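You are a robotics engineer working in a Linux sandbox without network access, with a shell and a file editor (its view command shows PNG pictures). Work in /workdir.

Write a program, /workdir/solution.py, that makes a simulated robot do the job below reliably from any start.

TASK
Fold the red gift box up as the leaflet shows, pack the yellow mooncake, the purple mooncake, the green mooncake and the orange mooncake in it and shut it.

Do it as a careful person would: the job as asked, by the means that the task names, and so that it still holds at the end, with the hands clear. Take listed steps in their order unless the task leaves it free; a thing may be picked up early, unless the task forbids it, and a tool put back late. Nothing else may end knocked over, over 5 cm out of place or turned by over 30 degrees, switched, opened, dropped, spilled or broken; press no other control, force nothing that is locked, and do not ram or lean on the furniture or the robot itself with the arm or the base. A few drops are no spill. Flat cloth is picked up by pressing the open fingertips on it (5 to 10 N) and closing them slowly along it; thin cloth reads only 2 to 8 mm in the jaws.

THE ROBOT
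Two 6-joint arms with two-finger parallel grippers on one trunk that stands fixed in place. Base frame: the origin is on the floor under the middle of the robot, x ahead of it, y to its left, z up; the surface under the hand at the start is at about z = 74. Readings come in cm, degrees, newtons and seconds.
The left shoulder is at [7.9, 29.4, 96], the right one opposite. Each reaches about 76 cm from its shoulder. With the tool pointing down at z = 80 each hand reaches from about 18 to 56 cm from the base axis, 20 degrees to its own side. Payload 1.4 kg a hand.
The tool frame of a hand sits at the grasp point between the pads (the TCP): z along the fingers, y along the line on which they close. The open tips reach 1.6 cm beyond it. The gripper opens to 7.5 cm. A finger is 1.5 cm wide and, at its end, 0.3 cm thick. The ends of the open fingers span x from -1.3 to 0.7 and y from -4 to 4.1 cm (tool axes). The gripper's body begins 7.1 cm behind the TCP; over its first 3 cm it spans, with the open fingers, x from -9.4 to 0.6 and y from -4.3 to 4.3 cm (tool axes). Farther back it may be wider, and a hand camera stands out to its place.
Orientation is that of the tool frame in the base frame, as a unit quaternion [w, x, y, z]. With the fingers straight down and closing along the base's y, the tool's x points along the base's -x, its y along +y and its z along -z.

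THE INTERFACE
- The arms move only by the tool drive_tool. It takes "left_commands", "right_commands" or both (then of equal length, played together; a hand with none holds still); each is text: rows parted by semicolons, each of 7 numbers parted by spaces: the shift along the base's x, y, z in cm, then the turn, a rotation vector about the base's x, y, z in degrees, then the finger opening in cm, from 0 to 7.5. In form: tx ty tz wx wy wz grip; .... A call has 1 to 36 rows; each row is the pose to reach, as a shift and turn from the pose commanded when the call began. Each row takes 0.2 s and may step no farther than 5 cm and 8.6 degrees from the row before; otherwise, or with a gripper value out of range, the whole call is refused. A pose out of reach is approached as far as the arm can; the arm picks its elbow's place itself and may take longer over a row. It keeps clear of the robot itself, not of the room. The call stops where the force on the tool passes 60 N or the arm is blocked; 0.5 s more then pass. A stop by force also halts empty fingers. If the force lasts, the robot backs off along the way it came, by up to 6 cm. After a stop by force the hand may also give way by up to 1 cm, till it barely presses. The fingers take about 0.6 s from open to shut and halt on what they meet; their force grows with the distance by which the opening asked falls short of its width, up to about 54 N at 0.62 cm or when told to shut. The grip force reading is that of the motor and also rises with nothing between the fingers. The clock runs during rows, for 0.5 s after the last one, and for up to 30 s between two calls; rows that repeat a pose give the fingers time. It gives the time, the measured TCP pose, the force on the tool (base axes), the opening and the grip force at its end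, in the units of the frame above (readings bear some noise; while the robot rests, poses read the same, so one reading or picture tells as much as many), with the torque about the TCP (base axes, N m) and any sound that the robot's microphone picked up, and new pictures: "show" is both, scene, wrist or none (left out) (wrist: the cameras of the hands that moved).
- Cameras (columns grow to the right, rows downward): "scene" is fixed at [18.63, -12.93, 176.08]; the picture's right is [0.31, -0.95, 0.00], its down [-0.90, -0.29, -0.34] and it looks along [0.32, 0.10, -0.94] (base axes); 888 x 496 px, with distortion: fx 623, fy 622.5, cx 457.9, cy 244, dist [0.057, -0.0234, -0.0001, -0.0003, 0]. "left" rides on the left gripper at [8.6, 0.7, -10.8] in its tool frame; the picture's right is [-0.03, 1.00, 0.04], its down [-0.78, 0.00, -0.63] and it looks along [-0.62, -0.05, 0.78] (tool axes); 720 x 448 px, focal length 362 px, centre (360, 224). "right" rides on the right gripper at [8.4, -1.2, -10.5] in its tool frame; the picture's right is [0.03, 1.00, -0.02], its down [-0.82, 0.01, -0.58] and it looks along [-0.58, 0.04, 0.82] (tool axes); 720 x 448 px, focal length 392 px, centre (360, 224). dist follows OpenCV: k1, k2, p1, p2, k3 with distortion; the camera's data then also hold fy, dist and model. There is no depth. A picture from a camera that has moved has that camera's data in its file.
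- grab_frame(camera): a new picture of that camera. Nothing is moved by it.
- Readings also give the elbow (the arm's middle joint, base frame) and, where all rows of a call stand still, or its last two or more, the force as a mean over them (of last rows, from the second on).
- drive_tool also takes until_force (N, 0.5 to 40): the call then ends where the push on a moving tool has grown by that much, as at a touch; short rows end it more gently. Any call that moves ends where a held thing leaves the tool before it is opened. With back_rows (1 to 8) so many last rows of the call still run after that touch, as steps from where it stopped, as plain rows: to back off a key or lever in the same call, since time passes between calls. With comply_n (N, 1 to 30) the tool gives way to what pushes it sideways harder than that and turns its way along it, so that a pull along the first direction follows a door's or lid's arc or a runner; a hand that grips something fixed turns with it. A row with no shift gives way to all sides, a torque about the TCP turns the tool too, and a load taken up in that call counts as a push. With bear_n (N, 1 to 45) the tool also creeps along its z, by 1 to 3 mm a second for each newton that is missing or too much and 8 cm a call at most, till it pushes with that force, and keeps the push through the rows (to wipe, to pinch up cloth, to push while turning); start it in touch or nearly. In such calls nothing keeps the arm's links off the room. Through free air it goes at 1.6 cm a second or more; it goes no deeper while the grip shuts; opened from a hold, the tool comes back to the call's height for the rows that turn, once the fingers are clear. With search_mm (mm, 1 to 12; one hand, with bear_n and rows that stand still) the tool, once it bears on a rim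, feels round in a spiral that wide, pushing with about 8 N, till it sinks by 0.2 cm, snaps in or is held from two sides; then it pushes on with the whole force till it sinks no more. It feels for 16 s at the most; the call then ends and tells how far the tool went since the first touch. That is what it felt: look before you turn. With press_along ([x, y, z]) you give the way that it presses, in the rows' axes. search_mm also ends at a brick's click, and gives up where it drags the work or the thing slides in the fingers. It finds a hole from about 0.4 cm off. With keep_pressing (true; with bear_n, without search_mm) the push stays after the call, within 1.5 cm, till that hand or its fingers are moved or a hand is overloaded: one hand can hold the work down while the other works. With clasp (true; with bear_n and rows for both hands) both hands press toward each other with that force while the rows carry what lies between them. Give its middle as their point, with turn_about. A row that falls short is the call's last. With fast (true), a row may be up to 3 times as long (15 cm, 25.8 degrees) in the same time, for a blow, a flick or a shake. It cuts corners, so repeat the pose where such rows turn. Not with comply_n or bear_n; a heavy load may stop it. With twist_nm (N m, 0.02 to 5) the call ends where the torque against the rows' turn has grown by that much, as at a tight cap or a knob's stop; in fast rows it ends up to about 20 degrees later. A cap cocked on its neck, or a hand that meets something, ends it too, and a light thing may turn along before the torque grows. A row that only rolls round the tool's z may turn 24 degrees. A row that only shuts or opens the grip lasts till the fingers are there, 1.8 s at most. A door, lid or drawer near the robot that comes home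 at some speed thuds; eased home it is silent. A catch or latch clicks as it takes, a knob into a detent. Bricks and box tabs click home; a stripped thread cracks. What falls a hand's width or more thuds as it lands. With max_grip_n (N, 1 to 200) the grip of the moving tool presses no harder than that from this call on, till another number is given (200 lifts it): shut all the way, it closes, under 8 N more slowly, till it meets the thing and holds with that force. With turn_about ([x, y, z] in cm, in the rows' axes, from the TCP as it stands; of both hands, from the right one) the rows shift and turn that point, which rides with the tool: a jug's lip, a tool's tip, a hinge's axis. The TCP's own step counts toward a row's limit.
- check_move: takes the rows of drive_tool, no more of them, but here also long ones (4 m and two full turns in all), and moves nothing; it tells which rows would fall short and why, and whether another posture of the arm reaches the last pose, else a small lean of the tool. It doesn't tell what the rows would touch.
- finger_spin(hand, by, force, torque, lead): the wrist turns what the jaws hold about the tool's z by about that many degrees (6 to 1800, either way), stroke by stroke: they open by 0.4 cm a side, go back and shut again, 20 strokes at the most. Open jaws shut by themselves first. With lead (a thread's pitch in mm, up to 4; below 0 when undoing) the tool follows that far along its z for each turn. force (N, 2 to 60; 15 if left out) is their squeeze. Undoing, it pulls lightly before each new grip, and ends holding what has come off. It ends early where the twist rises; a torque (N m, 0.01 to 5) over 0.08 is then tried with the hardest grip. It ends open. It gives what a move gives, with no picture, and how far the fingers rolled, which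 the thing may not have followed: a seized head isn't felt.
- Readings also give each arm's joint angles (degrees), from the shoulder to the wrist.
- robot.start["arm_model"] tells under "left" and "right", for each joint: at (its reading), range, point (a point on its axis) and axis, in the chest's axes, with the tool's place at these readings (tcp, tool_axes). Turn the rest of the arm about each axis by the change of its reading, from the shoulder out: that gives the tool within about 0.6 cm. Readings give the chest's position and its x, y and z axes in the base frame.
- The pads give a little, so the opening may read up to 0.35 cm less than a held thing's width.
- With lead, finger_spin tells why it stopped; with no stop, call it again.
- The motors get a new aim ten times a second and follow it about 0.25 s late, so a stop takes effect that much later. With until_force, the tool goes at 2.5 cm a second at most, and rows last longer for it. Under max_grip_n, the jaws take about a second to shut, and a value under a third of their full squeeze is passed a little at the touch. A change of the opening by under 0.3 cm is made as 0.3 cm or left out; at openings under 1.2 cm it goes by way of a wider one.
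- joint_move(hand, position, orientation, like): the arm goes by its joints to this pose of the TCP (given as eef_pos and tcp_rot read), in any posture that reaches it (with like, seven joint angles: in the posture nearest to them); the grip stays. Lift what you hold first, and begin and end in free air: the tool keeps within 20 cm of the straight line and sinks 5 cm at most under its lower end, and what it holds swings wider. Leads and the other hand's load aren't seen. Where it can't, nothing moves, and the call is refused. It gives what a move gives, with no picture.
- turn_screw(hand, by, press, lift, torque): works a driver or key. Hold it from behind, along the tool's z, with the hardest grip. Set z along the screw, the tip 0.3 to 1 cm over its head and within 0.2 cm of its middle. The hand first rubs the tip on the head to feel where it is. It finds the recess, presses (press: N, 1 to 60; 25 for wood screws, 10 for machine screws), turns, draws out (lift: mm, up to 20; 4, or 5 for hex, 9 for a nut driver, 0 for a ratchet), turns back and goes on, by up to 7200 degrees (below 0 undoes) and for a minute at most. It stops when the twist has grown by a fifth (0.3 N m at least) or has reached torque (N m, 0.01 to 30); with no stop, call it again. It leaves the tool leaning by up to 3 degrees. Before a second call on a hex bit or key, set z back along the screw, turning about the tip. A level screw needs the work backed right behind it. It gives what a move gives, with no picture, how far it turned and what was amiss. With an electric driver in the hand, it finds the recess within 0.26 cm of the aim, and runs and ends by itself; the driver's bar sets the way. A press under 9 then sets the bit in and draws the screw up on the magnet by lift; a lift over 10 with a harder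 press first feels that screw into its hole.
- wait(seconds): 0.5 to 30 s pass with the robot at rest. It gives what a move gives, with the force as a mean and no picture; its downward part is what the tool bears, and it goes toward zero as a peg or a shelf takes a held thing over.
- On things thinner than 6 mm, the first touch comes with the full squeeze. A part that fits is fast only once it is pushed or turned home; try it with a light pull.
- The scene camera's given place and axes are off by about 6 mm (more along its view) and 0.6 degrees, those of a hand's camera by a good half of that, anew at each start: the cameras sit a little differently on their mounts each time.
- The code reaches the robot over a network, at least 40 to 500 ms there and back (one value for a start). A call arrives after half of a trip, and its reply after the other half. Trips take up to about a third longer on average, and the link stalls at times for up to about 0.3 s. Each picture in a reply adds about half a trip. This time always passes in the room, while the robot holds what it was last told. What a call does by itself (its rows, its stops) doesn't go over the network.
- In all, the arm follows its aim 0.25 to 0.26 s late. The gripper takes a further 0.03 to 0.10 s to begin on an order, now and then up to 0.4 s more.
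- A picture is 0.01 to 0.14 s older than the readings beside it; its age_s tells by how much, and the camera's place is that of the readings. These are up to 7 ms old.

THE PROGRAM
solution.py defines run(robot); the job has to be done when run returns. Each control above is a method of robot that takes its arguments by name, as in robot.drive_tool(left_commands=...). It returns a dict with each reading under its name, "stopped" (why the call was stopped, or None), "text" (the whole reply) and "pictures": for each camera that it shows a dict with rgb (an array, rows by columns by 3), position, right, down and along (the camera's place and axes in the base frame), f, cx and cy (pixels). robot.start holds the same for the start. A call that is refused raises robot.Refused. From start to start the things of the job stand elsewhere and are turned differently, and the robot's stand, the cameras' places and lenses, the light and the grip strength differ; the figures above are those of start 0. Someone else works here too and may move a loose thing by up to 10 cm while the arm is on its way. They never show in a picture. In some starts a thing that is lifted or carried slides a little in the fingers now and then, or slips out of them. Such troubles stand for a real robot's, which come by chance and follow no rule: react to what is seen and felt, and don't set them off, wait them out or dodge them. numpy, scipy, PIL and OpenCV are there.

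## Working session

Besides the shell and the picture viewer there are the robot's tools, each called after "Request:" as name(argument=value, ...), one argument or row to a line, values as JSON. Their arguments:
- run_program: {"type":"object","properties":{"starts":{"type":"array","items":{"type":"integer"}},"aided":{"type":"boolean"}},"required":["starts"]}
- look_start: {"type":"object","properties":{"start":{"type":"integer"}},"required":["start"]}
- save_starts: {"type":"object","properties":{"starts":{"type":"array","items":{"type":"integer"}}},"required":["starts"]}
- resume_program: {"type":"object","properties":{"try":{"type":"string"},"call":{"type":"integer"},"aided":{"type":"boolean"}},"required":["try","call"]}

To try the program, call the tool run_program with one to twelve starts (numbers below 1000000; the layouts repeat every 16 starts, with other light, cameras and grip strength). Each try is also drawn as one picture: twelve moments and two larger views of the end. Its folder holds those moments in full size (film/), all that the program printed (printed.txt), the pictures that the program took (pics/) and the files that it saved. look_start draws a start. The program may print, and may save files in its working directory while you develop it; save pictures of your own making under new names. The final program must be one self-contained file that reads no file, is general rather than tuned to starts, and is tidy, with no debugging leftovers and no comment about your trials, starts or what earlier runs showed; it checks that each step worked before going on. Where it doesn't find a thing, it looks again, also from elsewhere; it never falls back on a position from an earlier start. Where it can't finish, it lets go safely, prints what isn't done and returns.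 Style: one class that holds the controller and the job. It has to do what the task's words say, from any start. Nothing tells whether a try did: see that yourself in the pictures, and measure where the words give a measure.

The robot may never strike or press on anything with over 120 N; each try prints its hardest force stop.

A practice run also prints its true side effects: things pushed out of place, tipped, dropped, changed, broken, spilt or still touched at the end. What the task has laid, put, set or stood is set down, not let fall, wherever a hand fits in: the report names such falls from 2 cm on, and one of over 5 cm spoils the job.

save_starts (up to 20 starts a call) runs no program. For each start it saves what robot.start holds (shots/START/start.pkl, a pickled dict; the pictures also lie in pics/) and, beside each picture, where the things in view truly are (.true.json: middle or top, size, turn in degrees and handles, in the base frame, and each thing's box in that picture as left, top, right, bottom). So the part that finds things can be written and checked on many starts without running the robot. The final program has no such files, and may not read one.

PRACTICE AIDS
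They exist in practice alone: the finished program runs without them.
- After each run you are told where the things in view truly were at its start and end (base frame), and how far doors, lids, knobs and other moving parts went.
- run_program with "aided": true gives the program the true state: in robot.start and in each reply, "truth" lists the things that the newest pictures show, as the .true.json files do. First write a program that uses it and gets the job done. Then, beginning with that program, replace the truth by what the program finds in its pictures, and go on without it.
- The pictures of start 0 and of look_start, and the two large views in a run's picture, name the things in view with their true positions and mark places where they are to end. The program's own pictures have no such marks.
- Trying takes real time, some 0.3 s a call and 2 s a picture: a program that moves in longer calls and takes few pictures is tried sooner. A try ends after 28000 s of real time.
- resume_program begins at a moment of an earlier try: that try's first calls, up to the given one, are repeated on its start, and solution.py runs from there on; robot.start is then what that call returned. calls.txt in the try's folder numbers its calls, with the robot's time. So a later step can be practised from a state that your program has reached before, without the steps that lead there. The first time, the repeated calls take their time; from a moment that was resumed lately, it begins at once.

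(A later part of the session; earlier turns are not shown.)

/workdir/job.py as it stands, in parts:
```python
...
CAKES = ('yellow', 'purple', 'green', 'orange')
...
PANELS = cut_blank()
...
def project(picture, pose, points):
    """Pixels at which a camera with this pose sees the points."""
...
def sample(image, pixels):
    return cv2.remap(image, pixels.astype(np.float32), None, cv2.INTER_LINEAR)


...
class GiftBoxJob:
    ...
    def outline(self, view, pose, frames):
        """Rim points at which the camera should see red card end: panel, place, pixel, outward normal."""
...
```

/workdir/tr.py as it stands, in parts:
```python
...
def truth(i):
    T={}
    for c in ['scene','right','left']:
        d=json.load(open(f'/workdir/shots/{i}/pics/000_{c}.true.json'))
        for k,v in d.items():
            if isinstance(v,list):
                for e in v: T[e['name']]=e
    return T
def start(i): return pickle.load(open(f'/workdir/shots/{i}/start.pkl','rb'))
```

```bash
cd /workdir && cat tr.py mont.py sim.py t9.py && python3 mont.py 3 660 shots/{0,1,4,8,6,12}/pics/000_scene.png && python3 -c "
from tr import *
import json
for e in (truth(0).values() if isinstance(truth(0),dict) else truth(0)):
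    if 'red' not in e['name']: print(e)
"
```

```text
import json,pickle,numpy as np
def truth(i):
    T={}
    for c in ['scene','right','left']:
        d=json.load(open(f'/workdir/shots/{i}/pics/000_{c}.true.json'))
        for k,v in d.items():
            if isinstance(v,list):
                for e in v: T[e['name']]=e
    return T
def start(i): return pickle.load(open(f'/workdir/shots/{i}/start.pkl','rb'))
import cv2,numpy as np,sys
def mont(files,out='/workdir/v/m.png',cols=2,w=None,flip=True):
    ims=[]
    for f in files:
        im=cv2.imread(f)
        if flip and ('_left' in f or '_right' in f): im=np.ascontiguousarray(im[::-1,::-1])
        im=np.clip(255*(im/255.)**0.75,0,255).astype(np.uint8)
        if w: im=cv2.resize(im,(w,int(im.shape[0]*w/im.shape[1])),interpolation=cv2.INTER_AREA)
        cv2.putText(im,'/'.join(f.split('/')[-3::2]),(4,14),0,0.5,(0,255,255),1)
        ims.append(im)
    H=max(i.shape[0] for i in ims);W=max(i.shape[1] for i in ims)
    rows=(len(ims)+cols-1)//cols
    m=np.zeros((rows*H,cols*W,3),np.uint8)
    for k,i in enumerate(ims): m[k//cols*H:k//cols*H+i.shape[0],k%cols*W:k%cols*W+i.shape[1]]=i
    cv2.imwrite(out,m)
if __name__=='__main__':
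    mont(sys.argv[3:],cols=int(sys.argv[1]),w=int(sys.argv[2]) or None)
from job import *
import traceback,tr
np.set_printoptions(suppress=True,linewidth=220,precision=1)
def fm(v): return ','.join('%.1f'%x for x in v)
class R: pass
class Sim(GiftBoxJob):
    def __init__(s,place=(44,0,74,0),**ang):
        r=R();r.start=tr.start(0);s.aim=None;r.Refused=KeyError
        super().__init__(r);s.state[:4]=place;s.first_place=s.state[:4].copy();s.warn=[];s.set(**ang)
        for h in SIDE: s.aim[h]=s.solve(h,Way((33,34,97),tool(0,15)),WORLD)
    def set(s,**ang):
        for n,i in CREASE.items():
            a=''.join(x[0] for x in n.split()) if n!='lid' else 'lid'
            if a in ang: s.state[i]=ang[a]
            if n[:4] in('left','righ') and a[1:] in ang: s.state[i]=ang[a[1:]]
    def motors(s,h): return s.aim[h] if s.aim else super().motors(h)
    def width(s,h): return s.grip[h]
    def put(s,h,way,tips=False):
        m=s.solve(h,way);s.aim[h]=m;s.grip[h]=way.grip if way.grip is not None else s.grip[h];at,ax=s.tip(h)
        c=s.clearance(h,m,s.grip[h],s.obstacles(h),0 if tips else 9)
        return np.r_[np.linalg.norm(at-way.at),np.linalg.norm(turn_of(ax@way.axes.T)),c]
    def gaps(s,h,skip=2.0):
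        "gap of the hand (without the last cm of the fingers) to each panel"
        b=s.body(h);tip,ax=true_links(s.state,h,s.aim[h])[3];b=b[(b[:,:3]-tip)@ax[:,2]<-skip]
        T,S=panel_frames(s.state);o={}
        for i,n in enumerate(NAMES):
            l=(b[:,:3]-S[i])@T[i];out=np.maximum((BOUNDS[i,:,:2]@l[:,:2].T-BOUNDS[i,:,2:]).max(0),0)
            o[n]=(np.hypot(out,l[:,2]-.15)-.15-b[:,3]).min()
        return o
    def near(s,h,lim=.3,skip=2.0): return ' '.join('%s:%.1f'%(''.join(x[0] for x in n.split()),g) for n,g in s.gaps(h,skip).items() if g<lim)
    def solve(s,h,way,place=None):
        m=super().solve(h,way,place);at,ax=s.tip(h,m,place)
        s.miss=np.maximum(getattr(s,'miss',0),[np.linalg.norm(at-way.at),np.linalg.norm(turn_of(ax@way.axes.T))]);return m
    def play(s,h,rows,**k):
        who='>'.join(f.name for f in traceback.extract_stack() if f.name not in('play','move','<module>','<lambda>','attempt'))
        ob=s.obstacles(h);c=np.min([s.clearance(h,m,g,ob,0 if who.endswith('travel') else 9) for m,g,_ in rows[::2]+rows[-1:]],0)
        w=' '.join('%s:%.1f'%(n,v) for n,v in zip(('arm','card','table','trunk','leaf'),c) if v<(.3 if n!='card' or who.endswith('travel') else -9))
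        if s.miss[0]>.3 or s.miss[1]>5: w+=' miss %.1fcm %.0fdeg'%tuple(s.miss)
        if getattr(s,'watch',None) and not who.endswith('travel'):
            o={}
            for r in rows:
                s.aim[h],s.grip[h]=r[:2]
                for n,g in s.gaps(h).items(): o[n]=min(g,o.get(n,9))
            w+=''.join(' %s:%.1f'%(''.join(x[0] for x in n.split()),g) for n,g in o.items() if g<1.2 and re.search(s.watch,n))
        if w: s.warn.append('%s %s %s'%(who,h[0],w))
        s.miss=np.zeros(2);s.aim[h],s.grip[h],s.push[h]=rows[-1]
    def settle(s,h): pass
    def view(s,*a): pass
    def observe(s,*a,**k): s.doubt=np.diag(np.minimum(np.diag(s.doubt),1));return .9
    def dwell(s,*a): pass
from sim import *
Sim.inspect=lambda s,h,*a: s.park(h)
for pl in ((45.2,1.5,74,-9),(42,0,74,0)):
    s=Sim(pl,bw=89,fw=90,fe=90,be=90,llw=15,ow=90,wt=90,iw=90)
    s.hold_wall('right');s.twist('left','tuck flap');s.watch='tuck|front wall|top';s.fold_wing('left');s.watch='';s.let_go('right',3,(-1,0,5));s.hold_wall('left');s.fold_wing('right');s.let_go('left',3,(-1,0,5));s.shut_lid('right');print(pl,*s.warn,sep='\n')
{'name': 'yellow mooncake', 'centre': [48.2, 31.4, 75.2], 'size': [5.3, 5.3, 2.4], 'yaw': -49.0, 'tilt': 0, 'foot_top_z': [74.0, 76.4], 'box': [450, 172, 522, 231]}
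{'name': 'purple mooncake', 'centre': [59.1, -26.0, 75.2], 'size': [5.3, 5.3, 2.4], 'yaw': -62.0, 'tilt': 0, 'foot_top_z': [74.0, 76.4], 'box': [12, 226, 81, 274]}
{'name': 'green mooncake', 'centre': [50.6, 41.9, 75.2], 'size': [5.3, 5.3, 2.4], 'yaw': 158.0, 'tilt': 0, 'foot_top_z': [74.0, 76.4], 'box': [538, 198, 618, 259]}
{'name': 'orange mooncake', 'centre': [30.7, -20.9, 75.2], 'size': [5.3, 5.3, 2.4], 'yaw': 83.0, 'tilt': 0, 'foot_top_z': [74.0, 76.4]}
```

View /workdir/v/m.png

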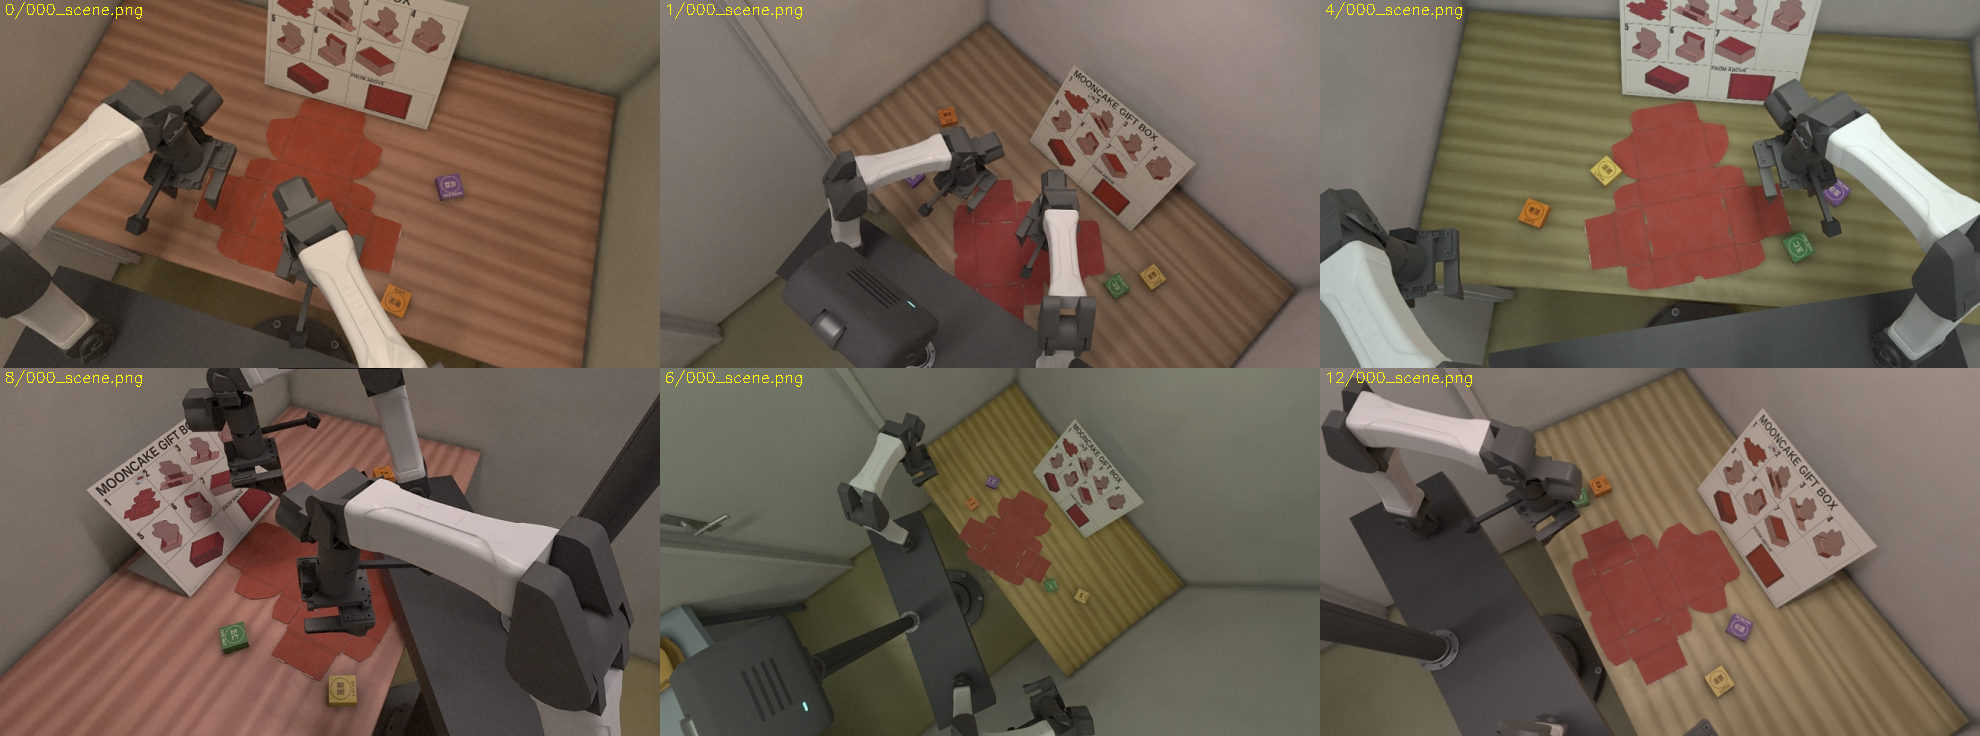

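```bash
cd /workdir && cat > t11.py <<'E'
from job import *
from tr import *
tiles=[];hand=[]
for i in range(24):
    T=truth(i);S=start(i);row=[]
    print(i,[T[k]['size'][0::2] for k in T if 'cake' in k][:2],T['red gift box']['size'],[k for k in T if 'cake' not in k and 'red' not in k])
    for c in CAKES:
        e=T.get(c+' mooncake');t=np.zeros((60,60,3),np.uint8)
        if e:
          for cam,p in S['pictures'].items():
            pose=np.array(p['position']),np.array([p['right'],p['down'],p['along']]).T
            g=np.stack(np.meshgrid(np.linspace(-6,6,60 if cam=='scene' else 120),np.linspace(-6,6,60 if cam=='scene' else 120),1.2,indexing='ij'),-1)[:,:,0]+e['centre']
            px=project(p,pose,g);im=sample(p['rgb'],px)
            if cam=='scene': t=im
            elif im[60,60].sum()>0: hand.append(im)
        row.append(t)
    tiles.append(np.vstack(row))
a=np.hstack(tiles);print(len(hand));hand=(hand+[hand[0]*0]*40)[:36]
b=np.vstack([np.hstack(hand[k:k+12]) for k in (0,12,24)])
cv2.imwrite('v/m.png',(255*(np.vstack([a,b])/255.)**.8).astype(np.uint8)[...,::-1])
E
python3 t11.py
```

```text
0 [[5.3, 2.4], [5.3, 2.4]] [19.6, 12.8, 0.3] []
1 [[5.4, 2.3], [5.4, 2.3]] [19.6, 12.8, 0.3] []
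2 [[5.7, 2.4], [5.7, 2.4]] [19.6, 12.8, 0.3] []
3 [[5.6, 2.5], [5.6, 2.5]] [19.6, 12.8, 0.3] []
4 [[5.3, 2.4], [5.3, 2.4]] [19.6, 12.8, 0.3] []
5 [[5.8, 2.4], [5.8, 2.4]] [19.6, 12.8, 0.3] []
6 [[5.3, 2.2], [5.3, 2.2]] [19.6, 12.8, 0.3] []
7 [[5.8, 2.3], [5.8, 2.3]] [19.6, 12.8, 0.3] []
8 [[5.2, 2.5], [5.2, 2.5]] [19.6, 12.8, 0.3] ['leaflet']
9 [[5.5, 2.3], [5.5, 2.3]] [19.6, 12.8, 0.3] []
10 [[5.2, 2.2], [5.2, 2.2]] [19.6, 12.8, 0.3] []
11 [[5.4, 2.3], [5.4, 2.3]] [19.6, 12.8, 0.3] []
12 [[5.3, 2.5], [5.3, 2.5]] [19.6, 12.8, 0.3] []
13 [[5.4, 2.6], [5.4, 2.6]] [19.6, 12.8, 0.3] []
14 [[5.8, 2.5], [5.8, 2.5]] [19.6, 12.8, 0.3] []
15 [[5.8, 2.6], [5.8, 2.6]] [19.6, 12.8, 0.3] []
16 [[5.3, 2.4], [5.3, 2.4]] [19.6, 12.8, 0.3] []
17 [[5.4, 2.3], [5.4, 2.3]] [19.6, 12.8, 0.3] []
18 [[5.7, 2.4], [5.7, 2.4]] [19.6, 12.8, 0.3] []
19 [[5.6, 2.5], [5.6, 2.5]] [19.6, 12.8, 0.3] []
20 [[5.3, 2.4], [5.3, 2.4]] [19.6, 12.8, 0.3] []
21 [[5.8, 2.4], [5.8, 2.4]] [19.6, 12.8, 0.3] []
22 [[5.3, 2.2], [5.3, 2.2]] [19.6, 12.8, 0.3] []
23 [[5.8, 2.3], [5.8, 2.3]] [19.6, 12.8, 0.3] []
129
```

View /workdir/v/m.png

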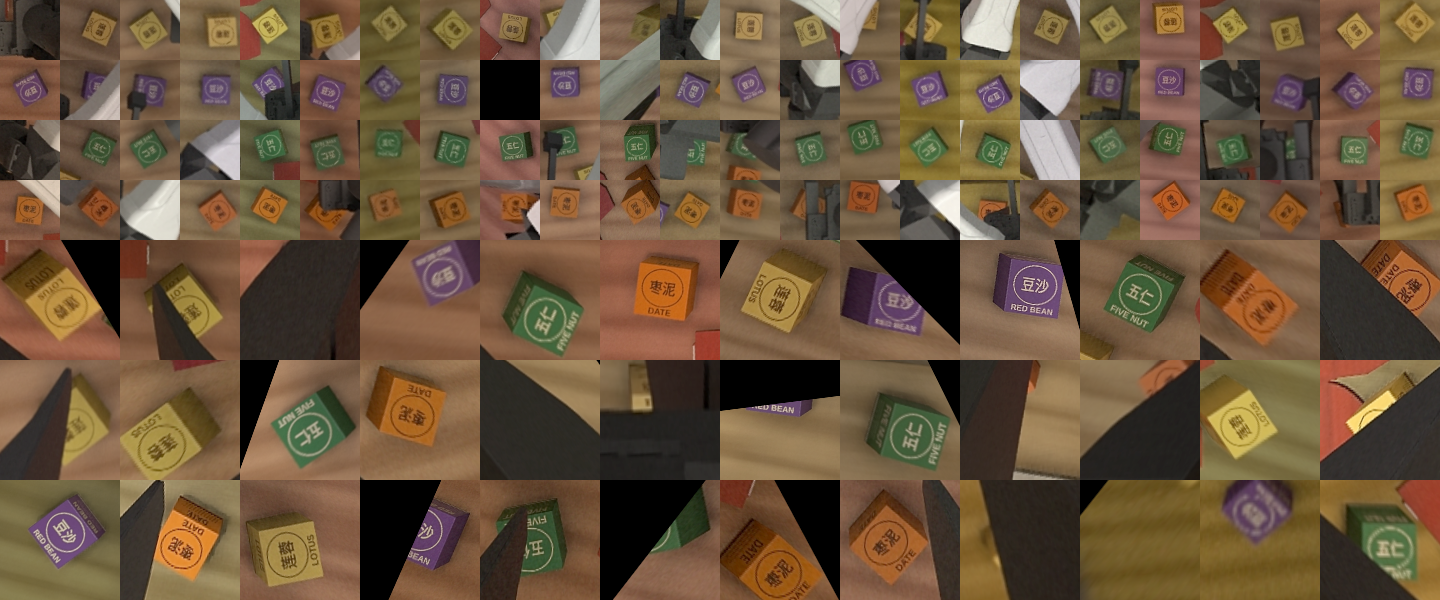

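```bash
cd /workdir && ls runs | cut -c1-3 | uniq -c | awk '$1>1' | tr '\n' ' '; ls -d runs/017* runs/016*| tr '\n' ' '; ls runs/017_start0; du -sh runs; nproc; python3 -c "
from tr import *
print(truth(8)['leaflet'])
print({e['tilt'] for i in range(24) for k,e in truth(i).items() if 'cake' in k})"
```

```text
      4 016       2 020 runs/016_start0 runs/016_start10 runs/016_start3 runs/016_start6 runs/017_start0 at020.pkl
at041.pkl
at053.pkl
at054.pkl
calls.txt
film
film.png
job_used.py
log.txt
obs000.pkl
obs003.pkl
obs005.pkl
obs007.pkl
obs009.pkl
obs012.pkl
obs014.pkl
obs016.pkl
obs018.pkl
obs020.pkl
obs030.pkl
obs041.pkl
obs053.pkl
pics
printed.txt
solution.py
873M	runs
2
{'name': 'leaflet', 'centre': [54.3, -49.0, 86.9], 'size': [42.0, 19.3, 26.5], 'yaw': -127.0, 'tilt': 0, 'foot_top_z': [73.7, 100.2], 'box': [0, 193, 174, 448]}
{0}
```

```bash
cd /workdir && cat > t12.py <<'E'
from job import *
from tr import *
tiles=[]
for i in range(16):
    T=truth(i);S=start(i);p=S['pictures']['scene'];z=T['red gift box']['centre'][2]
    pose=np.array(p['position']),np.array([p['right'],p['down'],p['along']]).T
    g=np.stack(np.meshgrid(np.arange(110,-25,-.45),np.arange(90,-90,-.45),z,indexing='ij'),-1)[:,:,0]
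    im=(255*(sample(p['rgb'],project(p,pose,g))/255.)**.75).astype(np.uint8)
    f=lambda x,y:(int((90-y)/.45),int((110-x)/.45))
    for k,e in T.items():
        if 'cake' in k: cv2.circle(im,f(*e['centre'][:2]),9,(0,255,255),1)
    for y in(30,-30): cv2.circle(im,f(6,y),4,(0,0,255),-1)
    for q in PANELS.values():
        if q.outline[:,0].min()<6: cv2.polylines(im,[np.array([f(x+44,y) for x,y in q.outline])],True,(255,255,255),1)
    cv2.putText(im,str(i),(4,16),0,.6,(255,255,0),2)
    tiles.append(im)
cv2.imwrite('v/m.png',np.vstack([np.hstack(tiles[k:k+4]) for k in (0,4,8,12)])[...,::-1])
E
python3 t12.py
```

```text
(no output)
```

View /workdir/v/m.png

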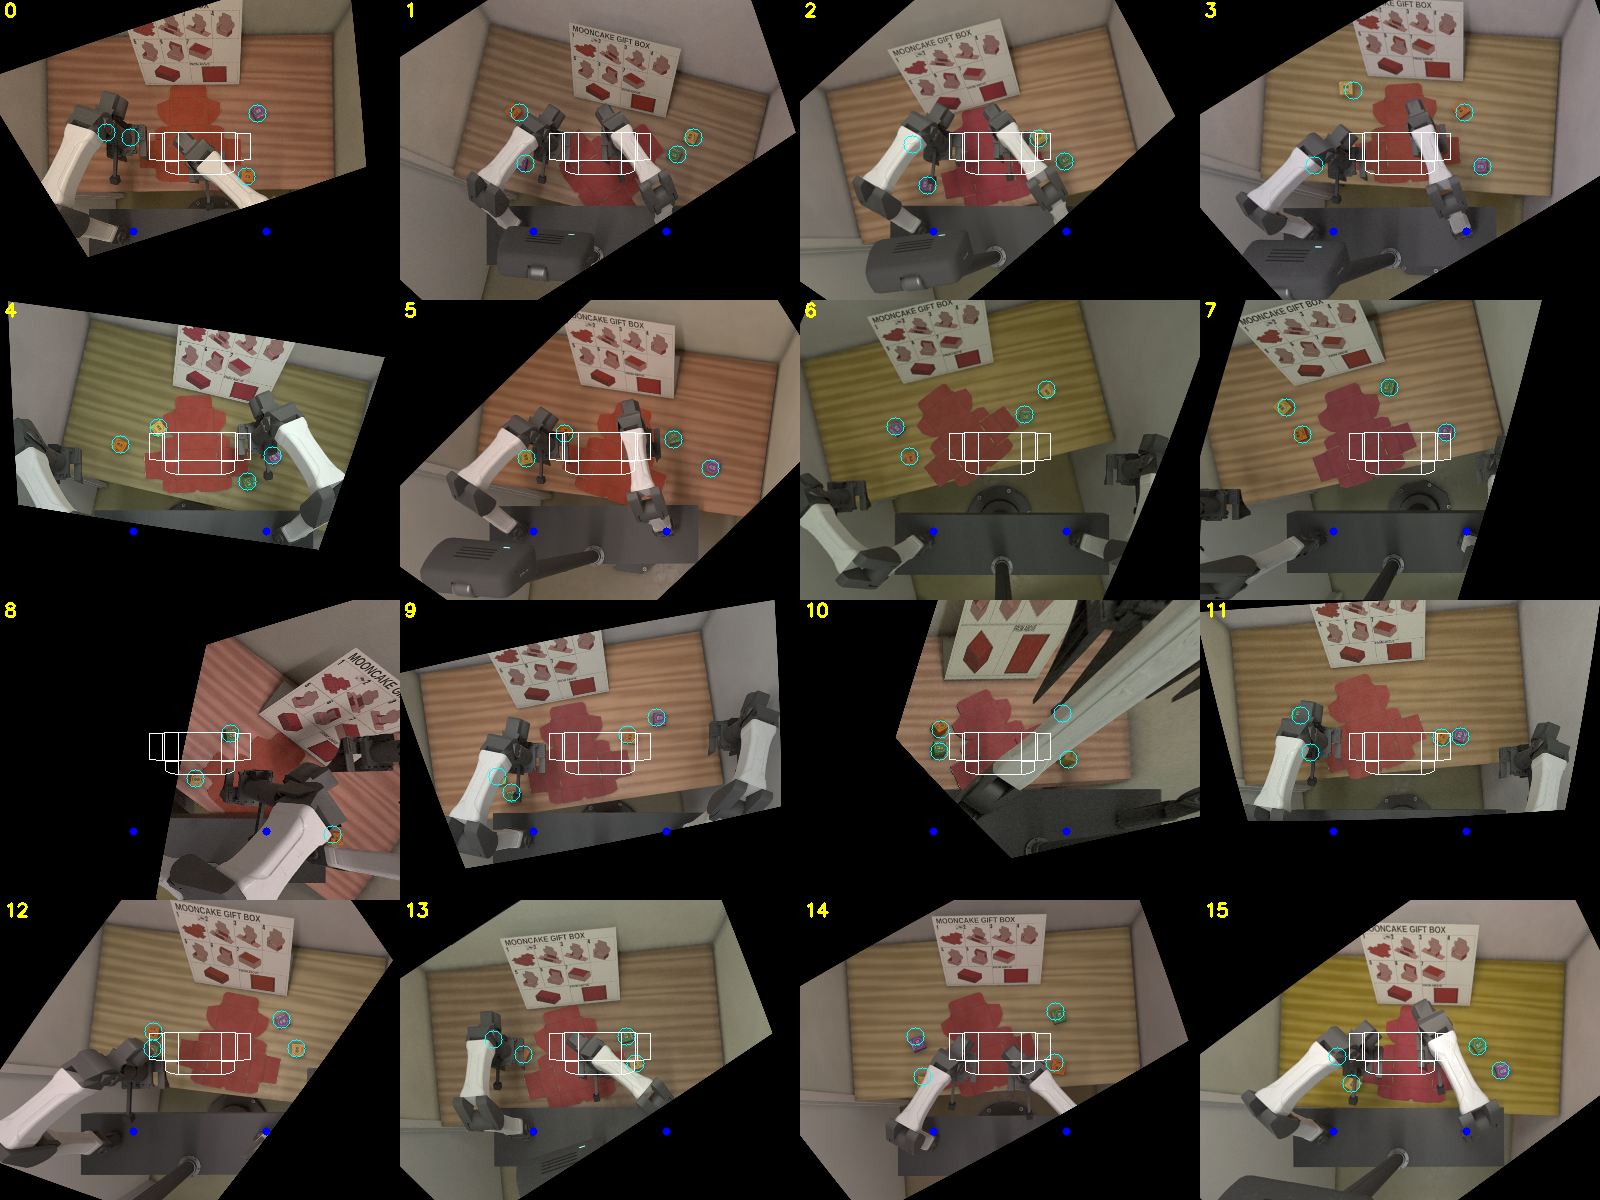

